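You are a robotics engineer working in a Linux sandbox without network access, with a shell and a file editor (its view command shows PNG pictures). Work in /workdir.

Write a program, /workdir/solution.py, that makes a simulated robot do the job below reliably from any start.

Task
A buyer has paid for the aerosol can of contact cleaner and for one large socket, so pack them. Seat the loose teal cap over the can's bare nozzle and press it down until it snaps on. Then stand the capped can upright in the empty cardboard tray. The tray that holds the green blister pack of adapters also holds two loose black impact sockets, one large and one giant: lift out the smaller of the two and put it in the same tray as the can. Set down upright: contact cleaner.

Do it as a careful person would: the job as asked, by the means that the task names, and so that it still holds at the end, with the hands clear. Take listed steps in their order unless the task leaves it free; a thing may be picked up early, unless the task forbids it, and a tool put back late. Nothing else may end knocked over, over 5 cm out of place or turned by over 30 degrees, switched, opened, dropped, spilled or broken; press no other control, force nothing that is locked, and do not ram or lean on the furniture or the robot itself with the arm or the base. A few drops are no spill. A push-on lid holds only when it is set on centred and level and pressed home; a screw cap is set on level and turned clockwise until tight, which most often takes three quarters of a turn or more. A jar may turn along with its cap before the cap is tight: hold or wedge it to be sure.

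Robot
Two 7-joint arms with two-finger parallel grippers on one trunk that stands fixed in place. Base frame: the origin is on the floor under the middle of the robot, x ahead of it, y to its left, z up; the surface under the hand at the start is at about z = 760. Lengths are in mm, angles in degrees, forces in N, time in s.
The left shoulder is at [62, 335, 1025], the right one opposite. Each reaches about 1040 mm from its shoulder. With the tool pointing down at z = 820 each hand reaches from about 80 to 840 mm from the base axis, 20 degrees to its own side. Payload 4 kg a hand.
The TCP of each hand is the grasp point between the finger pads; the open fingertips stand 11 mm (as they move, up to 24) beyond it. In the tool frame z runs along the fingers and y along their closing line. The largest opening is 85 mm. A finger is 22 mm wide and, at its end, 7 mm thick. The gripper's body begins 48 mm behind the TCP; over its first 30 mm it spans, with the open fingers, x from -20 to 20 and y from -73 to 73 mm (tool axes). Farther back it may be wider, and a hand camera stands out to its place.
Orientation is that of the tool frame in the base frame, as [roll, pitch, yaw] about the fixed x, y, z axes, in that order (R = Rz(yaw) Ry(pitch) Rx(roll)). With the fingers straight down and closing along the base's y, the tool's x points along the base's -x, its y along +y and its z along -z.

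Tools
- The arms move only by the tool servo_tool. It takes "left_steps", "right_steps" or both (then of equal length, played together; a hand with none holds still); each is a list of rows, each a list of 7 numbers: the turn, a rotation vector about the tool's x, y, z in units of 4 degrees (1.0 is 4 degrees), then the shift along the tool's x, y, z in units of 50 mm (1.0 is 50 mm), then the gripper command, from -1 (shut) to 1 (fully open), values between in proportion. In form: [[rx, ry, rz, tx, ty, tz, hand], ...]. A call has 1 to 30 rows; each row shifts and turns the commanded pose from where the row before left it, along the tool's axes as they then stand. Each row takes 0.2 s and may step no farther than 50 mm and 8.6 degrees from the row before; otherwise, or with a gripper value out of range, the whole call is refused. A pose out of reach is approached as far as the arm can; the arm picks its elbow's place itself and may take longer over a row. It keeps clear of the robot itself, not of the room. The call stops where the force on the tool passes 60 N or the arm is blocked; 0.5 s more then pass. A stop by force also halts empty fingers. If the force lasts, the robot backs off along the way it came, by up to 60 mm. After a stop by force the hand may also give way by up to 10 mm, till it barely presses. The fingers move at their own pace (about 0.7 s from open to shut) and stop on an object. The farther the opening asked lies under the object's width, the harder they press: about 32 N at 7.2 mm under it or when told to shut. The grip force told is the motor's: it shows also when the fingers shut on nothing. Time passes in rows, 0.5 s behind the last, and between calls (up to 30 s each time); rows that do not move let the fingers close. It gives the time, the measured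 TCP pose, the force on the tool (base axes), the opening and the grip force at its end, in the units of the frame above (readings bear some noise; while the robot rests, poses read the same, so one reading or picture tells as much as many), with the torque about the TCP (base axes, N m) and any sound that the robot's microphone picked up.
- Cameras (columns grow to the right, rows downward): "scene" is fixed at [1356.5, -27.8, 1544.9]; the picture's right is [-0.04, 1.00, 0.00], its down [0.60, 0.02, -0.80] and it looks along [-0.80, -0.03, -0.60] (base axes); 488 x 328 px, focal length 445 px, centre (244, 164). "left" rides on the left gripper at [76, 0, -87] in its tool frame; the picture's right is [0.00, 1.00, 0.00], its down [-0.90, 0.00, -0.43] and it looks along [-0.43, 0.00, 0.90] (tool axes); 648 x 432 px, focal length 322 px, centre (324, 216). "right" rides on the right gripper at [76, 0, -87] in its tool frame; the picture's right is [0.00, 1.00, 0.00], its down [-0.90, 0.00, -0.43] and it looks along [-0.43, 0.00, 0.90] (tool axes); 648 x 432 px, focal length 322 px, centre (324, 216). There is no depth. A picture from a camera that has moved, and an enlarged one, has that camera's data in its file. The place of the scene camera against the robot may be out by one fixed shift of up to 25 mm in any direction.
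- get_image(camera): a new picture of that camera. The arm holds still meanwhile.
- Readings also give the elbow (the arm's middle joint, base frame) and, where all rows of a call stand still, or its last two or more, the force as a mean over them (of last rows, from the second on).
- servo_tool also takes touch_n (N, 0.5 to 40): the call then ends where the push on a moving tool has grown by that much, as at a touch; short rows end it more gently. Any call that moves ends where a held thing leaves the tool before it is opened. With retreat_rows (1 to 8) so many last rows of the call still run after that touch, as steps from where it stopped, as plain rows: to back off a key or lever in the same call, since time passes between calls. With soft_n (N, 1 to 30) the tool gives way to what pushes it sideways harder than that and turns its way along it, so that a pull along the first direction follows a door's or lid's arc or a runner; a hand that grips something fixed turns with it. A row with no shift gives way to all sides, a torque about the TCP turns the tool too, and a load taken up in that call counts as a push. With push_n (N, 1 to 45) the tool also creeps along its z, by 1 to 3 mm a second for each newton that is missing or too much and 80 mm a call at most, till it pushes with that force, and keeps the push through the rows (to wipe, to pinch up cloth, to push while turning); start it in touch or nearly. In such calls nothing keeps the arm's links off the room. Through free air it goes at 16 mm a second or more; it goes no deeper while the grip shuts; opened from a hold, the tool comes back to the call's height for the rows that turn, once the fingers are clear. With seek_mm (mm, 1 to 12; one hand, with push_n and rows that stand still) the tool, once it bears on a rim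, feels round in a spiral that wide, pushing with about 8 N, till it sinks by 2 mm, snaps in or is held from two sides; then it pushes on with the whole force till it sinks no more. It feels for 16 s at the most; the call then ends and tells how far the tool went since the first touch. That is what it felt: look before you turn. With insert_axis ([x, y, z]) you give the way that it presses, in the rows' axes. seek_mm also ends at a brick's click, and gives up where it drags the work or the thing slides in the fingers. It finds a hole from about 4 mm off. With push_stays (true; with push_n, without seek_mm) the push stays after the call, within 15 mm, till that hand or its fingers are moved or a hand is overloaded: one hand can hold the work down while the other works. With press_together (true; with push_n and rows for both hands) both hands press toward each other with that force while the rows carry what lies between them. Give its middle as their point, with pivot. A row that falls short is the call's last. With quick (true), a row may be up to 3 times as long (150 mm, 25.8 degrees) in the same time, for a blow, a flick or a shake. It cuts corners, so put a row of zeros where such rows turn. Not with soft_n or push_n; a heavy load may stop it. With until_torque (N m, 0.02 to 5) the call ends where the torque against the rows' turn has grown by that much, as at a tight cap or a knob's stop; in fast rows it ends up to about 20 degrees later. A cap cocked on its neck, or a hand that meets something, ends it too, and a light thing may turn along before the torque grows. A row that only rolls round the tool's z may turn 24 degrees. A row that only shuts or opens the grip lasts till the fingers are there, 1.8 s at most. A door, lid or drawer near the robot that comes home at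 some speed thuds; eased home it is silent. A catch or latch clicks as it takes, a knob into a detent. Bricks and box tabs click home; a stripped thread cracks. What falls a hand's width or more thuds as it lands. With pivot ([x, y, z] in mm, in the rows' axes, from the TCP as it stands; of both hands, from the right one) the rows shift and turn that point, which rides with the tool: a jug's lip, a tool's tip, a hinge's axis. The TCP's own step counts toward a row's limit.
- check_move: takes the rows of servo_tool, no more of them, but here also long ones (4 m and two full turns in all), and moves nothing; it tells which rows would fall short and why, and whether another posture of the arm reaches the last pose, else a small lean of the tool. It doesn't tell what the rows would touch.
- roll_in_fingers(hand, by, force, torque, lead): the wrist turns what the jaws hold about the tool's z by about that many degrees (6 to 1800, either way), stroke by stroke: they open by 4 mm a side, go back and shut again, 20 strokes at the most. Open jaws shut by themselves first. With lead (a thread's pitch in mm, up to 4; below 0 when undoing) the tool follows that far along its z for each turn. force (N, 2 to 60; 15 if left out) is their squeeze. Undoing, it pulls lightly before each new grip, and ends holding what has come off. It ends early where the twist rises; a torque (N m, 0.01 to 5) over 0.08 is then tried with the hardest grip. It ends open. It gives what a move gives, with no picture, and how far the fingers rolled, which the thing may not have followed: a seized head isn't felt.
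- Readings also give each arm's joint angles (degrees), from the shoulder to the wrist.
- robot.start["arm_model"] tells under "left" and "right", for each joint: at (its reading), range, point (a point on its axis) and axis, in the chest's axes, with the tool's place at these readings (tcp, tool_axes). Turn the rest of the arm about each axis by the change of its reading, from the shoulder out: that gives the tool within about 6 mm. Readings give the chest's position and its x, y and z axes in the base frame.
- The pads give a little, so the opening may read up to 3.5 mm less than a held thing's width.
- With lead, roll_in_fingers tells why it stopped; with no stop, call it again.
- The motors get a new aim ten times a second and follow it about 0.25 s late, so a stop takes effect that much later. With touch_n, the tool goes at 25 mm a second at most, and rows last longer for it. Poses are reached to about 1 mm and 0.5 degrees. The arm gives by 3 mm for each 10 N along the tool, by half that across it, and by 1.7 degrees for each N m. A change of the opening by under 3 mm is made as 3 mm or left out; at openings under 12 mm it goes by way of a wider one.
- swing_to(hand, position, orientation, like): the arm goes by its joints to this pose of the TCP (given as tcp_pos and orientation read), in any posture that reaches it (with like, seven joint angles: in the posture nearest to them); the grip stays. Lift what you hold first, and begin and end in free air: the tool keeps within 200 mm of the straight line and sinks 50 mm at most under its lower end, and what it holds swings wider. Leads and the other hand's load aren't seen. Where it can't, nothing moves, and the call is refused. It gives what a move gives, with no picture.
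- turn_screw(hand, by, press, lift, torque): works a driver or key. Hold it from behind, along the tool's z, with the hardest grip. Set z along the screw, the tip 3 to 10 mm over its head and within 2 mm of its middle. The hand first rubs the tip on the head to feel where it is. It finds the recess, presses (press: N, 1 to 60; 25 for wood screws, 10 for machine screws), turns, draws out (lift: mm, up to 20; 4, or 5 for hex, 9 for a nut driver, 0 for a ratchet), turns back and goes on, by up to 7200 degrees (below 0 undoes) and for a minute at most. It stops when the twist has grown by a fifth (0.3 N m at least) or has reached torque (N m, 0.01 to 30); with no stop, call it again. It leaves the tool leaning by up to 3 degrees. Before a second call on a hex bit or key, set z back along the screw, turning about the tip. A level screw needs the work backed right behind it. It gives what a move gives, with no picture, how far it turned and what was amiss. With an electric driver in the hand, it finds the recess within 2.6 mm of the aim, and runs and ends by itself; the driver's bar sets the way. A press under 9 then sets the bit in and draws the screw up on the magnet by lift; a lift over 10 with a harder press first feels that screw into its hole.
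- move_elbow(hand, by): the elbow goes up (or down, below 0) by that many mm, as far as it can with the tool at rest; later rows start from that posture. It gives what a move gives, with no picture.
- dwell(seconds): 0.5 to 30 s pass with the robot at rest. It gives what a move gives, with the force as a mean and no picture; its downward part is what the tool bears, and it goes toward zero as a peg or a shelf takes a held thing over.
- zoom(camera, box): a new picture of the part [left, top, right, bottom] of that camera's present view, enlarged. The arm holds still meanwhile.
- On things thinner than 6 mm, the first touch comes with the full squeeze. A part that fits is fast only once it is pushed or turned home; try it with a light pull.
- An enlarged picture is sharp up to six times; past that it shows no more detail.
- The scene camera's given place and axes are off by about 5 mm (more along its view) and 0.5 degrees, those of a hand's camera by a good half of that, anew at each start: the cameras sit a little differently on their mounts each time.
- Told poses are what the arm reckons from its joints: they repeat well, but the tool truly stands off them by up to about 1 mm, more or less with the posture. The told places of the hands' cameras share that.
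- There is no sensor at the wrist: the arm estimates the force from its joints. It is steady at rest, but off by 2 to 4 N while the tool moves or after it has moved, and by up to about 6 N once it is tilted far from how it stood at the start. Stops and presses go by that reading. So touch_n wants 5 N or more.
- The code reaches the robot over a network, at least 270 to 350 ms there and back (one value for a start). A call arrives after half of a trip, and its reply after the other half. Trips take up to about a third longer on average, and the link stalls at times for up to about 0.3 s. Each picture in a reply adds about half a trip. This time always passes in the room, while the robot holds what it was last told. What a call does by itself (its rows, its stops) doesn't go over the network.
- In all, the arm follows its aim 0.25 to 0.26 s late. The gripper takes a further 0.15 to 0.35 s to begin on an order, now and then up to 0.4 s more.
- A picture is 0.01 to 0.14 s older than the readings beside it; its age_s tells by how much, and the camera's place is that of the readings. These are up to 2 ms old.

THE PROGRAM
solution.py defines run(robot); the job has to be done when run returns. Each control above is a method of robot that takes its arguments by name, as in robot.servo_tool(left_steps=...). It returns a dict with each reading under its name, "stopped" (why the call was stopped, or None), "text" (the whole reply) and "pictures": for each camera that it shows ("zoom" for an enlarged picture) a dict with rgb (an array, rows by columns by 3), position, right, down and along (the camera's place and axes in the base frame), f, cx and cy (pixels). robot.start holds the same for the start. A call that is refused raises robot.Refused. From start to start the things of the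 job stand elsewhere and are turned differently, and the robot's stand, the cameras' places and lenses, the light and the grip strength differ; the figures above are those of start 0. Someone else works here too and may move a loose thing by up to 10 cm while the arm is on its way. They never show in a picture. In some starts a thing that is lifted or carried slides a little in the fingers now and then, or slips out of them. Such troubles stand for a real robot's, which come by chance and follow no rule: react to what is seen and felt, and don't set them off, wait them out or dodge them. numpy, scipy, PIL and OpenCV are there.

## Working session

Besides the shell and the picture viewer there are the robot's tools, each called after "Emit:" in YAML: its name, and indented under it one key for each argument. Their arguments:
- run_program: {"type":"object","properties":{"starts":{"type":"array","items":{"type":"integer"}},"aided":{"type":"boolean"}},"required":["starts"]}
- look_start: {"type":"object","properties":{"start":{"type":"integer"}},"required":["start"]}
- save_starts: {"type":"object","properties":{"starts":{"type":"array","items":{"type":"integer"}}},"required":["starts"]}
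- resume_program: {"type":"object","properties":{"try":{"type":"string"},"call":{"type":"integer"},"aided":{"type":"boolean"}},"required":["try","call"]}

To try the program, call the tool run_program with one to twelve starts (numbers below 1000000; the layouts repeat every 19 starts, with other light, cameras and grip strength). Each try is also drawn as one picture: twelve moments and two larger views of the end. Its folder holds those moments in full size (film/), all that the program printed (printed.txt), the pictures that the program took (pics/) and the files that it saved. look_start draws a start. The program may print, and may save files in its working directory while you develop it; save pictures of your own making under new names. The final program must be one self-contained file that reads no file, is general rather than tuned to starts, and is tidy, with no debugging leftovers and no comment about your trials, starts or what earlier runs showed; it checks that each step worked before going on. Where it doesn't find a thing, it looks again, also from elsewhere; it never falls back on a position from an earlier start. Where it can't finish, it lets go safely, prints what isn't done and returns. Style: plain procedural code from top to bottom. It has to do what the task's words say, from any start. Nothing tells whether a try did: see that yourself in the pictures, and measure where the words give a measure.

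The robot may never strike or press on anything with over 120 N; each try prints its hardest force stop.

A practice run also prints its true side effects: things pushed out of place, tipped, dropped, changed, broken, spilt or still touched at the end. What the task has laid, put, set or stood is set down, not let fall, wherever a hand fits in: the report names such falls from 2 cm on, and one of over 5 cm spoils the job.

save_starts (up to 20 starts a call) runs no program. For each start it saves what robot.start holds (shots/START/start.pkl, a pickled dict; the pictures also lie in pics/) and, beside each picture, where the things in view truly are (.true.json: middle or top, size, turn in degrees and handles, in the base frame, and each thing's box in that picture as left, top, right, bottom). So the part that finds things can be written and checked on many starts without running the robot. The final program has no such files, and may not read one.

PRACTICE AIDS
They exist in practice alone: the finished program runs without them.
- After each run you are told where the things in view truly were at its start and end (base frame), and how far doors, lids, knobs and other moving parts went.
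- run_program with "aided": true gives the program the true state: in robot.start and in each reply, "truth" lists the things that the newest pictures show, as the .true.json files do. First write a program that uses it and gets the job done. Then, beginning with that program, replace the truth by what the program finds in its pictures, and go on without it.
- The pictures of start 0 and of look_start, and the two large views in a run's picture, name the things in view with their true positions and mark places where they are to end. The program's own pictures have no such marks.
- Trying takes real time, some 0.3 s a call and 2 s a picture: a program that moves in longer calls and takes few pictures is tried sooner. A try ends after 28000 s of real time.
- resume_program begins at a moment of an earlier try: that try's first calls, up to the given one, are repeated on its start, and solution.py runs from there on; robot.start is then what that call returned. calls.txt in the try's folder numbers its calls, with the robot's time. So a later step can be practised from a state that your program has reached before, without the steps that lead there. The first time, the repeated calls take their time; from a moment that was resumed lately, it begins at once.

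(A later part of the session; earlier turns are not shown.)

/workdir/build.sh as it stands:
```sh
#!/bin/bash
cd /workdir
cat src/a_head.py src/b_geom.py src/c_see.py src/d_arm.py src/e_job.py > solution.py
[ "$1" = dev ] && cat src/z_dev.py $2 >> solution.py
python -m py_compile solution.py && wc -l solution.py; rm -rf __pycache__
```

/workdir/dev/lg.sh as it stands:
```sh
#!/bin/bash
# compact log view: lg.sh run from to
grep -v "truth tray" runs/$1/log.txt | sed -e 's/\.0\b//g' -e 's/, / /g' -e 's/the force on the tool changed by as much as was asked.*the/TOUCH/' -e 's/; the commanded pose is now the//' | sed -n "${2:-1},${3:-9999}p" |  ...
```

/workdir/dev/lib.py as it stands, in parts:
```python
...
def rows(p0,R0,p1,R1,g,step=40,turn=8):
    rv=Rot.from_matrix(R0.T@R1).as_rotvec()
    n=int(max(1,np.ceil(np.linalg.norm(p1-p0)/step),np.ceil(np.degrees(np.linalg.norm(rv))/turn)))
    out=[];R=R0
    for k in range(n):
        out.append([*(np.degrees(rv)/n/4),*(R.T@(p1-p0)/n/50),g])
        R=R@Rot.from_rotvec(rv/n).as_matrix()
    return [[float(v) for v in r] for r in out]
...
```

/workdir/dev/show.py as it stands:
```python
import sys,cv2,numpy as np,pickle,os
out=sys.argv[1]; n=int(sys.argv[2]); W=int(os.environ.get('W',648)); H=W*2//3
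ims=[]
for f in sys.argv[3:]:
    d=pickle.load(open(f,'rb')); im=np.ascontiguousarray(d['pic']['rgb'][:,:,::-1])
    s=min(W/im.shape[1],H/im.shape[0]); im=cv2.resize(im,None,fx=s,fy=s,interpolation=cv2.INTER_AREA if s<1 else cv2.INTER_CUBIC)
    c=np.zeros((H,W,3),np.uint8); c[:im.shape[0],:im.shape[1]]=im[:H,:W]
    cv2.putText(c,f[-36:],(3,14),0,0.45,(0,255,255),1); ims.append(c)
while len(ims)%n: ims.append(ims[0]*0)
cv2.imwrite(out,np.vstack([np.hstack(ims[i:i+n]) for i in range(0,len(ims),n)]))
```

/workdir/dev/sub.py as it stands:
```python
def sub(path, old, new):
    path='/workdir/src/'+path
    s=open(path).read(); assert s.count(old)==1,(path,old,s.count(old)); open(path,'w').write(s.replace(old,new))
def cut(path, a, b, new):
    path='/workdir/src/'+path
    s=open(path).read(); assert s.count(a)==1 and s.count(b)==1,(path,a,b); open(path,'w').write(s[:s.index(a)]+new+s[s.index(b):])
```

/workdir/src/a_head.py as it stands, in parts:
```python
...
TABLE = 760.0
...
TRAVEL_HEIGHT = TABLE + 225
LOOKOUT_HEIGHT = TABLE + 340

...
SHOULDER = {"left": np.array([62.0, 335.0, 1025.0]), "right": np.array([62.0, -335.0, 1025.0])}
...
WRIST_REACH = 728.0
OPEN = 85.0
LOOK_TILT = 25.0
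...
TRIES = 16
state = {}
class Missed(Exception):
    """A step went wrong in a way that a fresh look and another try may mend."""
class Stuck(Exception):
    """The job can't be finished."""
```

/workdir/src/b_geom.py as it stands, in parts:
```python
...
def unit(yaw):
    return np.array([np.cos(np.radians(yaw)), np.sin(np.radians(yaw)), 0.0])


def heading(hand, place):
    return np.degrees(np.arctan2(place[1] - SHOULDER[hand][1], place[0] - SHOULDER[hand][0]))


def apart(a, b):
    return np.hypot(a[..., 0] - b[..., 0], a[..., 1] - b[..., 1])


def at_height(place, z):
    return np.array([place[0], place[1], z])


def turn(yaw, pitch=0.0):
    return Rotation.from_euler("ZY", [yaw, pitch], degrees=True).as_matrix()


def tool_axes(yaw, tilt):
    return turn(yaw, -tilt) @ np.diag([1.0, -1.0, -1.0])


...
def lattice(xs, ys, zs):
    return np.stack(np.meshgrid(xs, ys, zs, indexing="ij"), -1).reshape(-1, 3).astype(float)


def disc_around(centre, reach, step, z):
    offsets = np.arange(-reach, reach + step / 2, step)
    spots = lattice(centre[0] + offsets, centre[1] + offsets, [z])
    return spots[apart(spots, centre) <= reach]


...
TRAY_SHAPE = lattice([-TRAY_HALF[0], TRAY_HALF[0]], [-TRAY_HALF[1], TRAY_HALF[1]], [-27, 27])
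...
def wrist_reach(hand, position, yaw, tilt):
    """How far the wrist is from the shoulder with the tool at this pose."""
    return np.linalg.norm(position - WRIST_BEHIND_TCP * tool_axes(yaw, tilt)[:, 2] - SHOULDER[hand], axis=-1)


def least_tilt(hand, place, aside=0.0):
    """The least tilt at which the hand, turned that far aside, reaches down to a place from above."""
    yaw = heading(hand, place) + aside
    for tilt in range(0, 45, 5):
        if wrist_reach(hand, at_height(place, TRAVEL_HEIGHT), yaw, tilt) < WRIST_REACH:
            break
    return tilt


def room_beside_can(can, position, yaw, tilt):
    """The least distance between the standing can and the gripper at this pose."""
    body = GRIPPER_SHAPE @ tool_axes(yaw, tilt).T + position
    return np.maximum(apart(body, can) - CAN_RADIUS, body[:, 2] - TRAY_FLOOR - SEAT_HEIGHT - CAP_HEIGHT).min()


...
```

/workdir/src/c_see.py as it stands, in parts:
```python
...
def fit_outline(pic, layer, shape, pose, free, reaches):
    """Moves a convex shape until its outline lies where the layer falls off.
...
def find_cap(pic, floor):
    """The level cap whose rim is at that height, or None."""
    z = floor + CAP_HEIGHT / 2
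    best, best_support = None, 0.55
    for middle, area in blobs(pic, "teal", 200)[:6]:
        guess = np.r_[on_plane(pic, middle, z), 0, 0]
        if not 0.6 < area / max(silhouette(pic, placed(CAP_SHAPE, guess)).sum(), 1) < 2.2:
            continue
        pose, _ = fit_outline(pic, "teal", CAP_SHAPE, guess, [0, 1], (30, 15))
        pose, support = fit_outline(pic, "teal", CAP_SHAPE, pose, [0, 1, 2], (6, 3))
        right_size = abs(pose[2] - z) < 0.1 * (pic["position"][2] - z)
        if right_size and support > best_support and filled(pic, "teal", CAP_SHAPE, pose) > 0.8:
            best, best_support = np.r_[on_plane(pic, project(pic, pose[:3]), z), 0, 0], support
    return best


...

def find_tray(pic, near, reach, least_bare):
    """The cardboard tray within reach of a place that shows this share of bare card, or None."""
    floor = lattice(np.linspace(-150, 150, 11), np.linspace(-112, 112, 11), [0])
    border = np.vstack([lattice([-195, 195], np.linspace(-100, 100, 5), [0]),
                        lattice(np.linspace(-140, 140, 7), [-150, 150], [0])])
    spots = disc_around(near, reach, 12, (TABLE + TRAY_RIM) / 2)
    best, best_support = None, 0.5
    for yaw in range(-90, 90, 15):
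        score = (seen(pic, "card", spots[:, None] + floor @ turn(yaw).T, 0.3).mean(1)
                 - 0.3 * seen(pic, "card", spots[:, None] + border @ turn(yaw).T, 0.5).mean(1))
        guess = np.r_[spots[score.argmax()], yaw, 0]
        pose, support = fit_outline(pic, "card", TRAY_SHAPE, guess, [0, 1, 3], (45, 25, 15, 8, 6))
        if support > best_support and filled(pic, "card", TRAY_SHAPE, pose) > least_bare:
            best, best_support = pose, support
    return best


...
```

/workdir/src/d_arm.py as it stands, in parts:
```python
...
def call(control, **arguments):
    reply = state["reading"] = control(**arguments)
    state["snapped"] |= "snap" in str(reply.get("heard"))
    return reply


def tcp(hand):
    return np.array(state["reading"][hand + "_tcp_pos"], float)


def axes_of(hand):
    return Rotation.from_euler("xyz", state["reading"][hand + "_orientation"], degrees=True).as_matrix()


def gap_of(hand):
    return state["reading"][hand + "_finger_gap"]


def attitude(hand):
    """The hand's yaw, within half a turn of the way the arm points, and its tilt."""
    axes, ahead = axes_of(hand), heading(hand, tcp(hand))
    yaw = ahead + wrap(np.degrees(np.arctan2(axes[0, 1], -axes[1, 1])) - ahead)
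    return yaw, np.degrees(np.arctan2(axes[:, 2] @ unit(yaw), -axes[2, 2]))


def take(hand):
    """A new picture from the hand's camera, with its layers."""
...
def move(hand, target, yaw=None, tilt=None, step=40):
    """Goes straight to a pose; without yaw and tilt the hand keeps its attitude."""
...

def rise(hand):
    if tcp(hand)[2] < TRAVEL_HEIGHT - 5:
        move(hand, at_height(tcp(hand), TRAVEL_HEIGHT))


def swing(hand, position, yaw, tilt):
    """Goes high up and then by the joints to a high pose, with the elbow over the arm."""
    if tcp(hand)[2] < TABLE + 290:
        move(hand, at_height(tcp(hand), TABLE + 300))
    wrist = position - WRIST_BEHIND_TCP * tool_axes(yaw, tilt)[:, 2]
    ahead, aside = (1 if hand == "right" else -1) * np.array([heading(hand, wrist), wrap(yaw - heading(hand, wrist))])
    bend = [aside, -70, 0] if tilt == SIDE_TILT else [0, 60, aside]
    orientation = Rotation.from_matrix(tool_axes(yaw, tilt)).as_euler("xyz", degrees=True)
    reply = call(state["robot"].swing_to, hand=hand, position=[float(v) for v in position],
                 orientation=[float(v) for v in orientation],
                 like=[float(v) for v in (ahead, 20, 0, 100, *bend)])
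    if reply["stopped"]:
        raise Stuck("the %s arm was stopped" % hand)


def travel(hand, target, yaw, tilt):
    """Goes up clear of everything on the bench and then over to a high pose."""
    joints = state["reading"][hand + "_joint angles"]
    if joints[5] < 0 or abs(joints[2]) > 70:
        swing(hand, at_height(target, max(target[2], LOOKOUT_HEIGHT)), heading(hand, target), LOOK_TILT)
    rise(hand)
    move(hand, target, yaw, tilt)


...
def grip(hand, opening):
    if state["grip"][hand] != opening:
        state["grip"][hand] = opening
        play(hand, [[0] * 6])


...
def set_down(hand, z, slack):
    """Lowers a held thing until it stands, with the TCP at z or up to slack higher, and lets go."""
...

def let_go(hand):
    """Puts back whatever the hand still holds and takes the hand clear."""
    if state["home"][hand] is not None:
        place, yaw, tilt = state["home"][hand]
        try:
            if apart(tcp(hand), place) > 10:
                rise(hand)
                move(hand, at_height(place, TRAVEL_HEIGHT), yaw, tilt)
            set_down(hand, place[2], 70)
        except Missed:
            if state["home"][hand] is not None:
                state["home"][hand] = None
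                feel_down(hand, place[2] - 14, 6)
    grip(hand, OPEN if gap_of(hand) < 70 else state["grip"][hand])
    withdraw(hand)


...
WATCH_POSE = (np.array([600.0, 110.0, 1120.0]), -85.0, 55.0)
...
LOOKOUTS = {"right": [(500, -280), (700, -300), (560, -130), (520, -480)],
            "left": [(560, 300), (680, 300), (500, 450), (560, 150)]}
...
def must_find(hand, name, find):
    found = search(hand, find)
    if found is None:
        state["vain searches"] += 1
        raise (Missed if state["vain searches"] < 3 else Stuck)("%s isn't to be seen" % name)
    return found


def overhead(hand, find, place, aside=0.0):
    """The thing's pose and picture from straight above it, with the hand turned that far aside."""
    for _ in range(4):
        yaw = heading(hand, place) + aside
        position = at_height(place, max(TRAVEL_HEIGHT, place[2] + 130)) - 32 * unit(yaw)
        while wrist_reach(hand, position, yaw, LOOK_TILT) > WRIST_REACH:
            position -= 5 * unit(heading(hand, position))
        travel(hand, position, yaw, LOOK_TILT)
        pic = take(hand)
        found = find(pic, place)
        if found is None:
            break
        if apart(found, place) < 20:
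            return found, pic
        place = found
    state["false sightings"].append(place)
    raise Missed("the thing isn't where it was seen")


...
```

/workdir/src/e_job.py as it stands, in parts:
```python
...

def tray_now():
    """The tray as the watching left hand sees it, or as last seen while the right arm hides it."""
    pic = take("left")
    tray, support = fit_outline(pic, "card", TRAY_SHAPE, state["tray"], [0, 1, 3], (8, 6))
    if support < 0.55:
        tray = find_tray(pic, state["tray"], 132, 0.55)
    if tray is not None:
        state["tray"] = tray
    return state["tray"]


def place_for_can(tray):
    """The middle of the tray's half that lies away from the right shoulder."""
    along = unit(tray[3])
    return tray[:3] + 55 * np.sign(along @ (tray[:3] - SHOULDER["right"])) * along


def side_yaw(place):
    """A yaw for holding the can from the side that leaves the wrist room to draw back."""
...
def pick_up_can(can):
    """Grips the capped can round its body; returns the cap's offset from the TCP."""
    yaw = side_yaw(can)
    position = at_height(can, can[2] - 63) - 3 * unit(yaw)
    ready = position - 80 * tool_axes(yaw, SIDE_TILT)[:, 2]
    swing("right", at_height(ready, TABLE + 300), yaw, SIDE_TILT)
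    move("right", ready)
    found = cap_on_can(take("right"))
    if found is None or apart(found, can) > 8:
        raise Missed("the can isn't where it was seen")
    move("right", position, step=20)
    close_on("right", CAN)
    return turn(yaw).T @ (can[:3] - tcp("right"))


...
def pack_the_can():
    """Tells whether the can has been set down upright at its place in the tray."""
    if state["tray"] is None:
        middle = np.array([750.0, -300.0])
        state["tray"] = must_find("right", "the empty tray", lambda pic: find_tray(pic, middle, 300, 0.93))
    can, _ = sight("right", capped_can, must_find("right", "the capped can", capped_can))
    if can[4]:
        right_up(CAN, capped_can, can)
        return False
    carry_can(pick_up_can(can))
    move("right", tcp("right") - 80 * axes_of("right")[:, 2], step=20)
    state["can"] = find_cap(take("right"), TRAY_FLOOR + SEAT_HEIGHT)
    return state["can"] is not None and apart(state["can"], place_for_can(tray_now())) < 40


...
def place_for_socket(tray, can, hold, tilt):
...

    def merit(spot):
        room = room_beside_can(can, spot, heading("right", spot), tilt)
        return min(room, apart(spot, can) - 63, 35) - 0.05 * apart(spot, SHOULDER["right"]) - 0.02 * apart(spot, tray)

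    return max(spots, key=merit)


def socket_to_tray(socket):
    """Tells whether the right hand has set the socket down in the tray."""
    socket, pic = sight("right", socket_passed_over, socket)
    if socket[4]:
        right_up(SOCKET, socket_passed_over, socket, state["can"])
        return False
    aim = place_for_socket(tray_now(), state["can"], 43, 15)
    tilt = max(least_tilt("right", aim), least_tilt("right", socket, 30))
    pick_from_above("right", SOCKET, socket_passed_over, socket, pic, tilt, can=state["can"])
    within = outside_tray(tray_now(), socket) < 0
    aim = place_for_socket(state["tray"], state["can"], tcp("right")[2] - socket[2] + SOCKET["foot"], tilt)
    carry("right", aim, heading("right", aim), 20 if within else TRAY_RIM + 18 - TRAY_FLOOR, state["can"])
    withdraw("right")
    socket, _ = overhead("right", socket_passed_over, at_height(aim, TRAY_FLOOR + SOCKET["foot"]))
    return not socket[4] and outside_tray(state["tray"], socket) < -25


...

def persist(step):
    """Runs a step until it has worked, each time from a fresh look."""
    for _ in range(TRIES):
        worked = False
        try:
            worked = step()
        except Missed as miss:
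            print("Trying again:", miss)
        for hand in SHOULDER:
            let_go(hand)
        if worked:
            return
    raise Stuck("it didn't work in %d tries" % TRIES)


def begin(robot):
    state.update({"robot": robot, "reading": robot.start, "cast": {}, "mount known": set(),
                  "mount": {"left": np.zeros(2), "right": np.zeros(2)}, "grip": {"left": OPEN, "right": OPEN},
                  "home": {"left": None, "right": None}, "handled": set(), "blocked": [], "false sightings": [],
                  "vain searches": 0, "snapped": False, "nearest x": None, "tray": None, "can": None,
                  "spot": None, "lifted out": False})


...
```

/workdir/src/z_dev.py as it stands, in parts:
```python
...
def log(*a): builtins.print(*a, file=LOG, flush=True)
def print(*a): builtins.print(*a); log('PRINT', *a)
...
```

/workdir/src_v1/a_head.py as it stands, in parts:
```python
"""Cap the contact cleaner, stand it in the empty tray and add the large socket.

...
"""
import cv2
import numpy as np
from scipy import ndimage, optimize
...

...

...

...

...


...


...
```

```bash
cd /workdir && dev/lg.sh 016_start16 | tail -12 | cut -c1-130; dev/lg.sh 016_start16 | grep "find_tray\|place_for" | cut -c1-130;  dev/lg.sh 016_start24 | grep "find_tray\|place_for" | cut -c1-130; ls runs/016_start16/*.pkl | tail -7; W=500 python dev/show.py /tmp/a.png 3 $(ls runs/016_start16/*.pkl | tail -6)
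```

```text
        truth sock [ 778. -327.  794.] tilt 92 yaw -12
    t214.3 r [775.6 -356.3 928.1] [1.9 2.3] F [0.5 1.6 -1.2] gap 85.2 0 J [-2 72 -7 2 7 103 4] el 1153  
    t215.4 r [775.4 -356.4 927.7] [1.9 2.2] F [0.5 1.7 -1.2] gap 85.2 0 J [-2 72 -7 2 7 103 4] el 1153  
    t216.7 r [773.9 -356.3 936.9] [1.9 2.4] F [0.3 0.9 -0.1] gap 85.2 0.1 J [-2 72 -7 1 7 104 4] el 1155  
    t218.1 r [772.5 -356.6 948.4] [1.9 3] F [1.2 1 -0.7] gap 85.2 0.1 J [-3 71 -7 2 7 104 4] el 1164  
    t219.3 r [770.4 -356.6 958.9] [1.9 3.2] F [1 1.3 -0.2] gap 85.2 0.1 J [-2 70 -7 1 7 105 4] el 1167  
    t220.7 r [768.9 -355.9 968.1] [1.8 3.5] F [0.5 2.3 -0.5] gap 85.2 0.2 J [-2 69 -7 2 7 105 4] el 1175  
    t222 r [767.7 -356.9 972.1] [1.8 3.6] F [2.1 1.5 -0.4] gap 85.2 0.1 J [-2 68 -7 3 7 105 4] el 1179  
    t223.3 r [767.8 -357 975.2] [1.9 3.7] F [0.9 2 -0.4] gap 85.2 0 J [-2 69 -7 2 7 106 4] el 1178  
PRINT The right hand couldn't be cleared.
PRINT Stopped: the right hand can't reach its aim. Not done: put the socket in the tray; check the tray.
mount {'left': array([0.35510091 0.49259833]) 'right': array([ 1.07507428 -1.54668651])} clock 223.3
   find_tray ['pic10' [750 -300] 300 0.9] -> None 1.0s
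   find_tray ['pic11' [750 -300] 300 0.9] -> [800.7 -258.7 787 -0.1 0] 1.0s
   place_for_socket [[799.5 -258 787 -0 0] [863.9 -258.8 917 0 0] 43 15] -> [719.5 -278 807] 0.0s
   find_tray ['pic40' [799.5 -258 787 -0 0] 132 0.6] -> [839.4 -296.8 787 -90.4 0] 0.5s
   place_for_socket [[839.4 -296.8 787 -90.4 0] [863.9 -258.8 917 0 0] 43.5 0] -> [798.9 -376.5 807.5] 0.0s
   find_tray ['pic10' [750 -300] 300 0.9] -> [798.5 -308.7 787 0 0] 1.0s
   place_for_socket [[797.7 -308.1 787 -0 0] [854.5 -306 917 0 0] 43 15] -> [717.7 -348.1 807] 0.0s
   find_tray ['pic39' [797.7 -308.1 787 -0 0] 132 0.6] -> [832.5 -345.9 787 88.3 0] 0.4s
   place_for_socket [[832.5 -345.9 787 88.3 0] [854.5 -306 917 0 0] 43.1 0] -> [790.2 -424.7 807.1] 0.0s
runs/016_start16/p034_left.pkl
runs/016_start16/p035_left.pkl
runs/016_start16/p036_right.pkl
runs/016_start16/p037_right.pkl
runs/016_start16/p038_left.pkl
runs/016_start16/p039_right.pkl
runs/016_start16/p040_left.pkl
```

View /tmp/a.png

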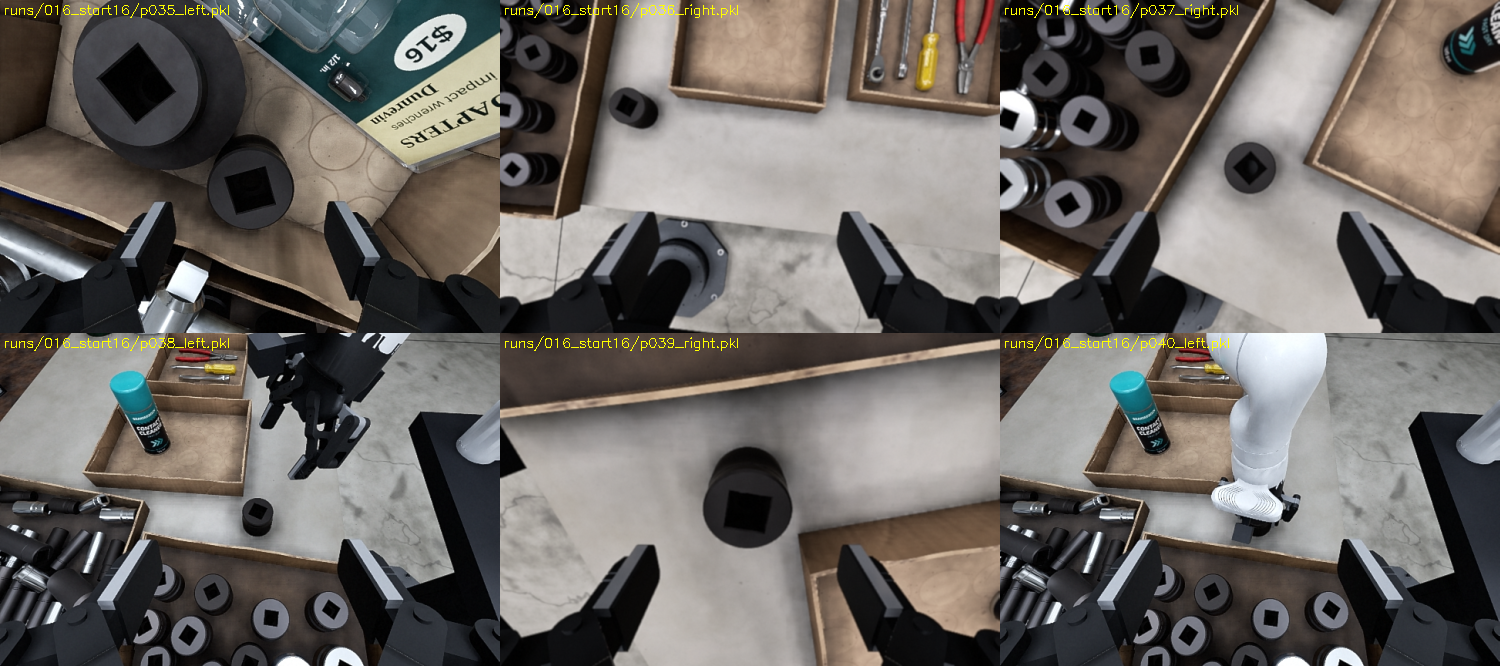

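```bash
cd /workdir && dev/lg.sh 016_start16 | tail -22 | head -10 | cut -c1-150; python - <<'EOF'
import sys; sys.path.insert(0,'dev')
from sub import *
sub('b_geom.py','''def least_tilt(''','''def within_reach(hand, position, yaw, tilt):
    """That position, drawn towards the shoulder as far as the arm's length asks."""
    while wrist_reach(hand, position, yaw, tilt) > WRIST_REACH:
        position = position - 5 * unit(heading(hand, position))
    return position


def least_tilt(''')
sub('d_arm.py','''        while wrist_reach(hand, position, yaw, LOOK_TILT) > WRIST_REACH:
            position -= 5 * unit(heading(hand, position))
        travel(hand, position, yaw, LOOK_TILT)
''','''        travel(hand, within_reach(hand, position, yaw, LOOK_TILT), yaw, LOOK_TILT)
''')
cut('d_arm.py','def rise(','def swing(','''def rise(hand, height=TRAVEL_HEIGHT):
    if tcp(hand)[2] < height - 5:
        move(hand, within_reach(hand, at_height(tcp(hand), height), *attitude(hand)))


''')
sub('d_arm.py','''    if tcp(hand)[2] < TABLE + 290:
        move(hand, at_height(tcp(hand), TABLE + 300))
''','''    rise(hand, SWING_HEIGHT)
''')
sub('a_head.py','LOOKOUT_HEIGHT =','SWING_HEIGHT = TABLE + 300\nLOOKOUT_HEIGHT =')
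sub('e_job.py','at_height(ready, TABLE + 300)','at_height(ready, SWING_HEIGHT)')
cut('d_arm.py','def let_go(','''    grip(hand, OPEN if gap_of(hand) < 70''','''def let_go(hand):
    """Puts back whatever the hand still holds and takes the hand clear.

    Should the way back fail, the next call sets the thing down where it is.
    """
    if state["home"][hand] is not None:
        place, yaw, tilt = state["home"][hand]
        if yaw is not None and apart(tcp(hand), place) > 10:
            state["home"][hand] = (place, None, None)
            rise(hand)
            move(hand, at_height(place, TRAVEL_HEIGHT), yaw, tilt)
        set_down(hand, place[2], 70)
''')
cut('c_see.py','def find_tray(','''    floor = lattice(np.linspace(-150''','''def find_tray(pic, near, reach, yaws, least_bare, least_support=0.5):
    """The cardboard tray within reach of a place that shows this share of bare card, or None."""
''')
sub('c_see.py','''    best, best_support = None, 0.5
    for yaw in range(-90, 90, 15):''','''    best, best_support = None, least_support
    for yaw in yaws:''')
cut('e_job.py','def tray_now(','def place_for_can(','''def empty_tray(pic):
    return find_tray(pic, (750, -300), 300, range(-90, 90, 15), 0.93)


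def tray_now():
    """The tray as the watching left hand sees it, or as last seen while the right arm hides it."""
    pic, last = take("left"), state["tray"]
    tray, support = fit_outline(pic, "card", TRAY_SHAPE, last, [0, 1, 3], (8, 6))
    if support < 0.55:
        tray = find_tray(pic, last, 132, last[3] + np.array([-15, 0, 15]), 0.55, max(0.5, support + 0.15))
    if tray is not None and abs(tray[3] - last[3]) < 35:
        state["tray"] = tray
    return state["tray"]


''')
sub('e_job.py','''        middle = np.array([750.0, -300.0])
        state["tray"] = must_find("right", "the empty tray", lambda pic: find_tray(pic, middle, 300, 0.93))''','''        state["tray"] = must_find("right", "the empty tray", empty_tray)''')
sub('c_see.py','''    spots = disc_around(near, reach, 12,''','''    spots = disc_around(np.asarray(near), reach, 12,''')
sub('e_job.py','''    if found is None or apart(found, can) > 8:
''','''    if found is None or np.any(np.abs(turn(yaw).T @ (found - can)[:3]) > [20, 7, 10]):
''')
sub('e_job.py','''    def merit(spot):
        room = room_beside_can(can, spot, heading("right", spot), tilt)
        return min(room, apart(spot, can) - 63, 35) - 0.05 * apart(spot, SHOULDER["right"]) - 0.02 * apart(spot, tray)
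''','''    def merit(spot):
        yaw = heading("right", spot)
        room = min(room_beside_can(can, spot, yaw, tilt), apart(spot, can) - 63, 35)
        too_far = max(wrist_reach("right", spot + [0, 0, 70], yaw, tilt) - WRIST_REACH, 0)
        return room - 5 * too_far - 0.05 * apart(spot, SHOULDER["right"]) - 0.02 * apart(spot, tray)
''')
sub('e_job.py','state["can"], 43, 15)','state["can"], 43, 25)')
cut('e_job.py','def persist(','def begin(','''def persist(step):
    """Runs a step until it has worked, each time with clear hands and from a fresh look."""
    for _ in range(TRIES):
        try:
            let_go("left")
            let_go("right")
            if step():
                return
        except Missed as miss:
            print("Trying again:", miss)
    raise Stuck("it didn't work in %d tries" % TRIES)


''')
EOF
cat > dev/e3.py <<'EOF'
def run(robot):
    begin(robot)
    swing("right", at_height(LOOKOUTS["right"][0], LOOKOUT_HEIGHT), 0, LOOK_TILT); swing("left", *WATCH_POSE)
    out=[]
    pts=[(x,y) for x in (400,470,540,580,640,720) for y in (-480,-400,-300,-190,-70)]+[(780,-260),(800,-400),(900,-260),(930,-400)]
    for x,y in pts:
        can=np.array([x,y,913.]); h=heading('right',can)
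        try: travel('right',within_reach('right',at_height(can,1043)-32*unit(h),h,25),h,25)
        except robot.Refused as e: out.append('%d,%d:BACK'%(x,y)); continue
        yaw=side_yaw(can); ready=can-80*tool_axes(yaw,70)[:,2]; res='none'
        for name,dz,pre in (('',0,None),('z50',50,None),('z100',100,None),('pre25',0,25),('pre25z',70,25),('pre0',0,0)):
            try:
                if pre is not None: move('right',at_height(ready,1080),yaw,pre)
                swing('right',at_height(ready,SWING_HEIGHT+dz),yaw,70); res=name+str(np.round(state['reading']['right_joint angles'][4:6]).astype(int).tolist()); break
            except robot.Refused as e: pass
        out.append('%d,%d:%s'%(x,y,res))
    print(' '.join(out))
EOF
./build.sh dev dev/e3.py
```

```text
PRINT Trying again: the right hand can't reach its aim
    t203.3 r [779.6 -357 879.2] [1.9 0.6] F [0.8 1.1 -8.8] gap 58.8 36.7 J [-2 77 -8 1 8 102 4] el 1121  
        truth sock [ 777. -358.  864.] tilt 1 yaw 82
    t204.8 r [780.5 -356.8 899.1] [1.9 1.8] F [2.2 1.6 -8.2] gap 58.8 37.1 J [-2 74 -8 3 8 101 4] el 1137  
        truth sock [ 779. -357.  884.] tilt 2 yaw 82
    t206.2 r [779.3 -356.7 908] [1.9 1.9] F [-0.2 0.6 -7.9] gap 58.8 36.5 J [-2 74 -8 1 8 102 4] el 1139  
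        truth sock [ 778. -357.  892.] tilt 2 yaw 82
    t210.9 r [780 -356.7 858.1] [2 1.7] F [-0.6 1.1 -4.1] gap 58.8 36.8 J [-3 71 -9 19 9 89 2] el 1164 : TOUCH 
        truth sock [ 778. -358.  842.] tilt 1 yaw 81
    t212.5 r [778.7 -356.9 858.5] [1.9 2] F [1.3 1.7 -0.1] gap 85.2 0 J [-4 70 -9 21 8 87 2] el 1170  
1236 solution.py
```

Emit:
run_program:
  starts: [26]
  aided: true

```text
start 26: the program ran to its end; ended at 557 s after 132 calls; force stops 0; side effects: none; picture: runs/017_start26/film.png
truly, at the start (base frame, mm): contact cleaner can middle [571.0, -400.0, 841.0], turned 74.0 degrees; sold tray top [850.0, -310.0, 764.0], turned -90.0 degrees; large impact socket middle [687.0, 275.0, 792.0], turned -52.0 degrees; impact socket middle [530.0, 36.0, 794.0], turned -34.0 degrees; socket middle [518.0, 111.0, 794.0], turned -21.0 degrees; impact socket middle [620.0, 55.0, 796.0], turned -4.0 degrees; lid middle [560.0, -300.0, 783.0], turned -90.0 degrees; socket middle [587.0, 130.0, 796.0], turned -86.0 degrees; sliding t-bar middle [654.0, 184.0, 838.0], turned 175.0 degrees; impact socket middle [647.0, 116.0, 795.0], turned -17.0 degrees; sliding head middle [667.0, 183.0, 838.0], slid to 0.0 (shut -171.0, open 197.0); heavy socket tray middle [651.0, 68.0, 790.0], turned -90.0 degrees; impact socket middle [713.0, 24.0, 794.0], turned -57.0 degrees; drive adapter middle [737.0, 151.0, 827.0], turned -6.0 degrees
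truly, at the end (base frame, mm): contact cleaner can middle [571.0, -400.0, 841.0], turned 74.0 degrees; sold tray top [850.0, -310.0, 764.0], turned -90.0 degrees; large impact socket middle [687.0, 275.0, 792.0], turned -52.0 degrees; sliding t-bar middle [654.0, 184.0, 838.0], turned 175.0 degrees; sliding head middle [667.0, 183.0, 838.0], slid to 0.0 (shut -171.0, open 197.0); socket middle [587.0, 130.0, 796.0], turned -86.0 degrees; drive adapter middle [737.0, 151.0, 827.0], turned -6.0 degrees; sold tray middle [850.0, -310.0, 787.0], turned -90.0 degrees; impact socket middle [647.0, 116.0, 795.0], turned -17.0 degrees; impact socket middle [620.0, 55.0, 796.0], turned -4.0 degrees; lid middle [560.0, -300.0, 783.0], turned -90.0 degrees; socket middle [518.0, 111.0, 794.0], turned -21.0 degrees; ratchet handle middle [845.0, -525.0, 777.0], turned 0.0 degrees; impact socket middle [530.0, 36.0, 794.0], turned -34.0 degrees; impact socket middle [698.0, 136.0, 790.0], turned -59.0 degrees; heavy socket tray middle [651.0, 68.0, 790.0], turned -90.0 degrees
truly, parts that move: sliding head slides from -171 (shut) to 197 (open) mm: 0 at the start, 0 to 0 on the way, 0 at the end
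400,-480:[120, -91] 400,-400:[125, -94] 400,-300:[126, -94] 400,-190:[121, -89] 400,-70:[112, -80] 470,-480:[109, -88] 470,-400:[116, -85] 470,-300:[115, -89] 470,-190:[110, -82] 470,-70:[102, -73] 540,-480:[98, -82] 540,-400:[102, -74] 540,-300:[101, -80] 540,-190:[100, -74] 540,-70:[91, -64] 580,-480:[92, -62] 580,-400:[95, -85] 580,-300:[98, -74] 580,-190:[92, -64] 580,-70:[84, -49] 640,-480:[82, -51] 640,-400:[84, -50] 640,-300:[83, -55] 640,-190:[82, -54] 640,-70:[60, -42] 720,-480:[14, -36] 720,-400:[49, -42] 720,-300:[48, -41] 720,-190:[16, -37] 720,-70:[-14, -34] 780,-260:[18, -34] 800,-400:[-20, -33] 900,-260:BACK 930,-400:BACK
```

```bash
cd /workdir && tail -3 runs/016_start26/calls.txt | cut -c1-200; cat > dev/e4.py <<'EOF'
def run(robot):
    begin(robot)
    can=np.array([570.5,-399.9,913]); yaw=side_yaw(can); ready=at_height(can,850)-3*unit(yaw)-80*tool_axes(yaw,70)[:,2]
    for dz in (0,0,40,80,120):
        try: swing('right',at_height(ready,SWING_HEIGHT+dz),yaw,70); print(dz,'ok',state['reading']['right_joint angles']); break
        except robot.Refused as e: print(dz,e)
EOF
./build.sh dev dev/e4.py
```

```text
34 63.3 s servo_tool
35 63.6 s get_image
36 64.9 s servo_tool
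1225 solution.py
```

Emit:
resume_program:
  try: "016_start26"
  call: 36
  aided: true

```text
start 26: the program ran to its end; ended at 74 s after 2 calls; force stops 0; side effects: none; picture: runs/018_start26/film.png
truly, at the start (base frame, mm): contact cleaner can middle [571.0, -400.0, 841.0], turned 74.0 degrees; sold tray top [850.0, -310.0, 764.0], turned -90.0 degrees; large impact socket middle [687.0, 275.0, 792.0], turned -52.0 degrees; impact socket middle [530.0, 36.0, 794.0], turned -34.0 degrees; socket middle [518.0, 111.0, 794.0], turned -21.0 degrees; impact socket middle [620.0, 55.0, 796.0], turned -4.0 degrees; lid middle [560.0, -300.0, 783.0], turned -90.0 degrees; socket middle [587.0, 130.0, 796.0], turned -86.0 degrees; sliding t-bar middle [654.0, 184.0, 838.0], turned 175.0 degrees; impact socket middle [647.0, 116.0, 795.0], turned -17.0 degrees; sliding head middle [667.0, 183.0, 838.0], slid to 0.0 (shut -171.0, open 197.0); heavy socket tray middle [651.0, 68.0, 790.0], turned -90.0 degrees; impact socket middle [713.0, 24.0, 794.0], turned -57.0 degrees; drive adapter middle [737.0, 151.0, 827.0], turned -6.0 degrees
truly, at the end (base frame, mm): contact cleaner can middle [571.0, -400.0, 841.0], turned 72.0 degrees; sold tray top [850.0, -310.0, 764.0], turned -90.0 degrees; large impact socket middle [687.0, 275.0, 792.0], turned -52.0 degrees; lid middle [571.0, -400.0, 913.0], turned -61.0 degrees; sliding t-bar middle [654.0, 184.0, 838.0], turned 175.0 degrees; sliding head middle [667.0, 183.0, 838.0], slid to 0.0 (shut -171.0, open 197.0); socket middle [587.0, 130.0, 796.0], turned -86.0 degrees; drive adapter middle [737.0, 151.0, 827.0], turned -6.0 degrees; impact socket middle [647.0, 116.0, 795.0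], turned -17.0 degrees; impact socket middle [620.0, 55.0, 796.0], turned -4.0 degrees; socket middle [518.0, 111.0, 794.0], turned -21.0 degrees; impact socket middle [530.0, 36.0, 794.0], turned -34.0 degrees; impact socket middle [698.0, 136.0, 790.0], turned -59.0 degrees; heavy socket tray middle [651.0, 68.0, 790.0], turned -90.0 degrees; impact socket middle [737.0, 86.0, 794.0], turned -26.0 degrees; impact socket middle [713.0, 24.0, 794.0], turned -57.0 degrees
truly, parts that move: sliding head slides from -171 (shut) to 197 (open) mm: 0 at the start, 0 to 0 on the way, 0 at the end
0 it found no way there; nothing moved
0 ok [-39.1, 21.0, 18.5, 123.5, 97.3, -78.8, -37.2]
```

```bash
cd /workdir && python - <<'EOF'
import sys; sys.path.insert(0,'dev')
from sub import *
cut('d_arm.py','''    reply = call(state["robot"].swing_to''','def travel(','''    for higher in (0, 0, 20, 40):
        try:
            reply = call(state["robot"].swing_to, hand=hand, position=[float(v) for v in position + [0, 0, higher]],
                         orientation=[float(v) for v in orientation],
                         like=[float(v) for v in (ahead, 20, 0, 100, *bend)])
        except state["robot"].Refused:
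            continue
        if not reply["stopped"]:
            return
    raise Missed("the %s arm finds no way" % hand)


''')
sub('d_arm.py','''        swing(hand, at_height(target, max(target[2], LOOKOUT_HEIGHT)), heading(hand, target), LOOK_TILT)
''','''        upright = heading(hand, target), LOOK_TILT
        swing(hand, within_reach(hand, at_height(target, LOOKOUT_HEIGHT), *upright), *upright)
''')
sub('d_arm.py','''        if not reply["stopped"]:
            return
''','''        if reply["stopped"]:
            raise Stuck("the %s arm was stopped" % hand)
        return
''')
EOF
cat > dev/f1.py <<'EOF'
# forced falls
FORCE = {('cap','right'):1.0, ('socket','left'):0.7, ('socket','right'):0.7}
_F = {}
_close = close_on
def close_on(hand, kind):
    _close(hand, kind); _F['kind'] = kind['name']
_play = play
def play(hand, rows, **o):
    rng = _F.setdefault('rng', np.random.default_rng(int(abs(state['robot'].start['left_tcp_pos'][0]) * 10) + 1))
    key = (_F.get('kind'), hand)
    if state['home'][hand] is not None and key in FORCE and key not in _F and not o and len(rows) > 2 and np.hypot(*(axes_of(hand) @ np.sum(rows, 0)[3:6])[:2]) * 50 > 60:
        _F[key] = 1
        if rng.random() < FORCE[key]:
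            k = len(rows) - 3 if hand == 'left' else int(rng.integers(0, max(len(rows) - 2, 1)))
            g = state['grip'][hand] / 42.5 - 1
            call(state['robot'].servo_tool, **{hand + '_steps': [[float(v) for v in r] + [g if i < k else 1.0] for i, r in enumerate(rows[:30])]})
            log('FORCED', key, k, len(rows)); state['home'][hand] = None; state['grip'][hand] = OPEN
            raise Missed('forced fall of ' + key[0])
    return _play(hand, rows, **o)
EOF
./build.sh dev dev/f1.py
```

```text
1245 solution.py
```

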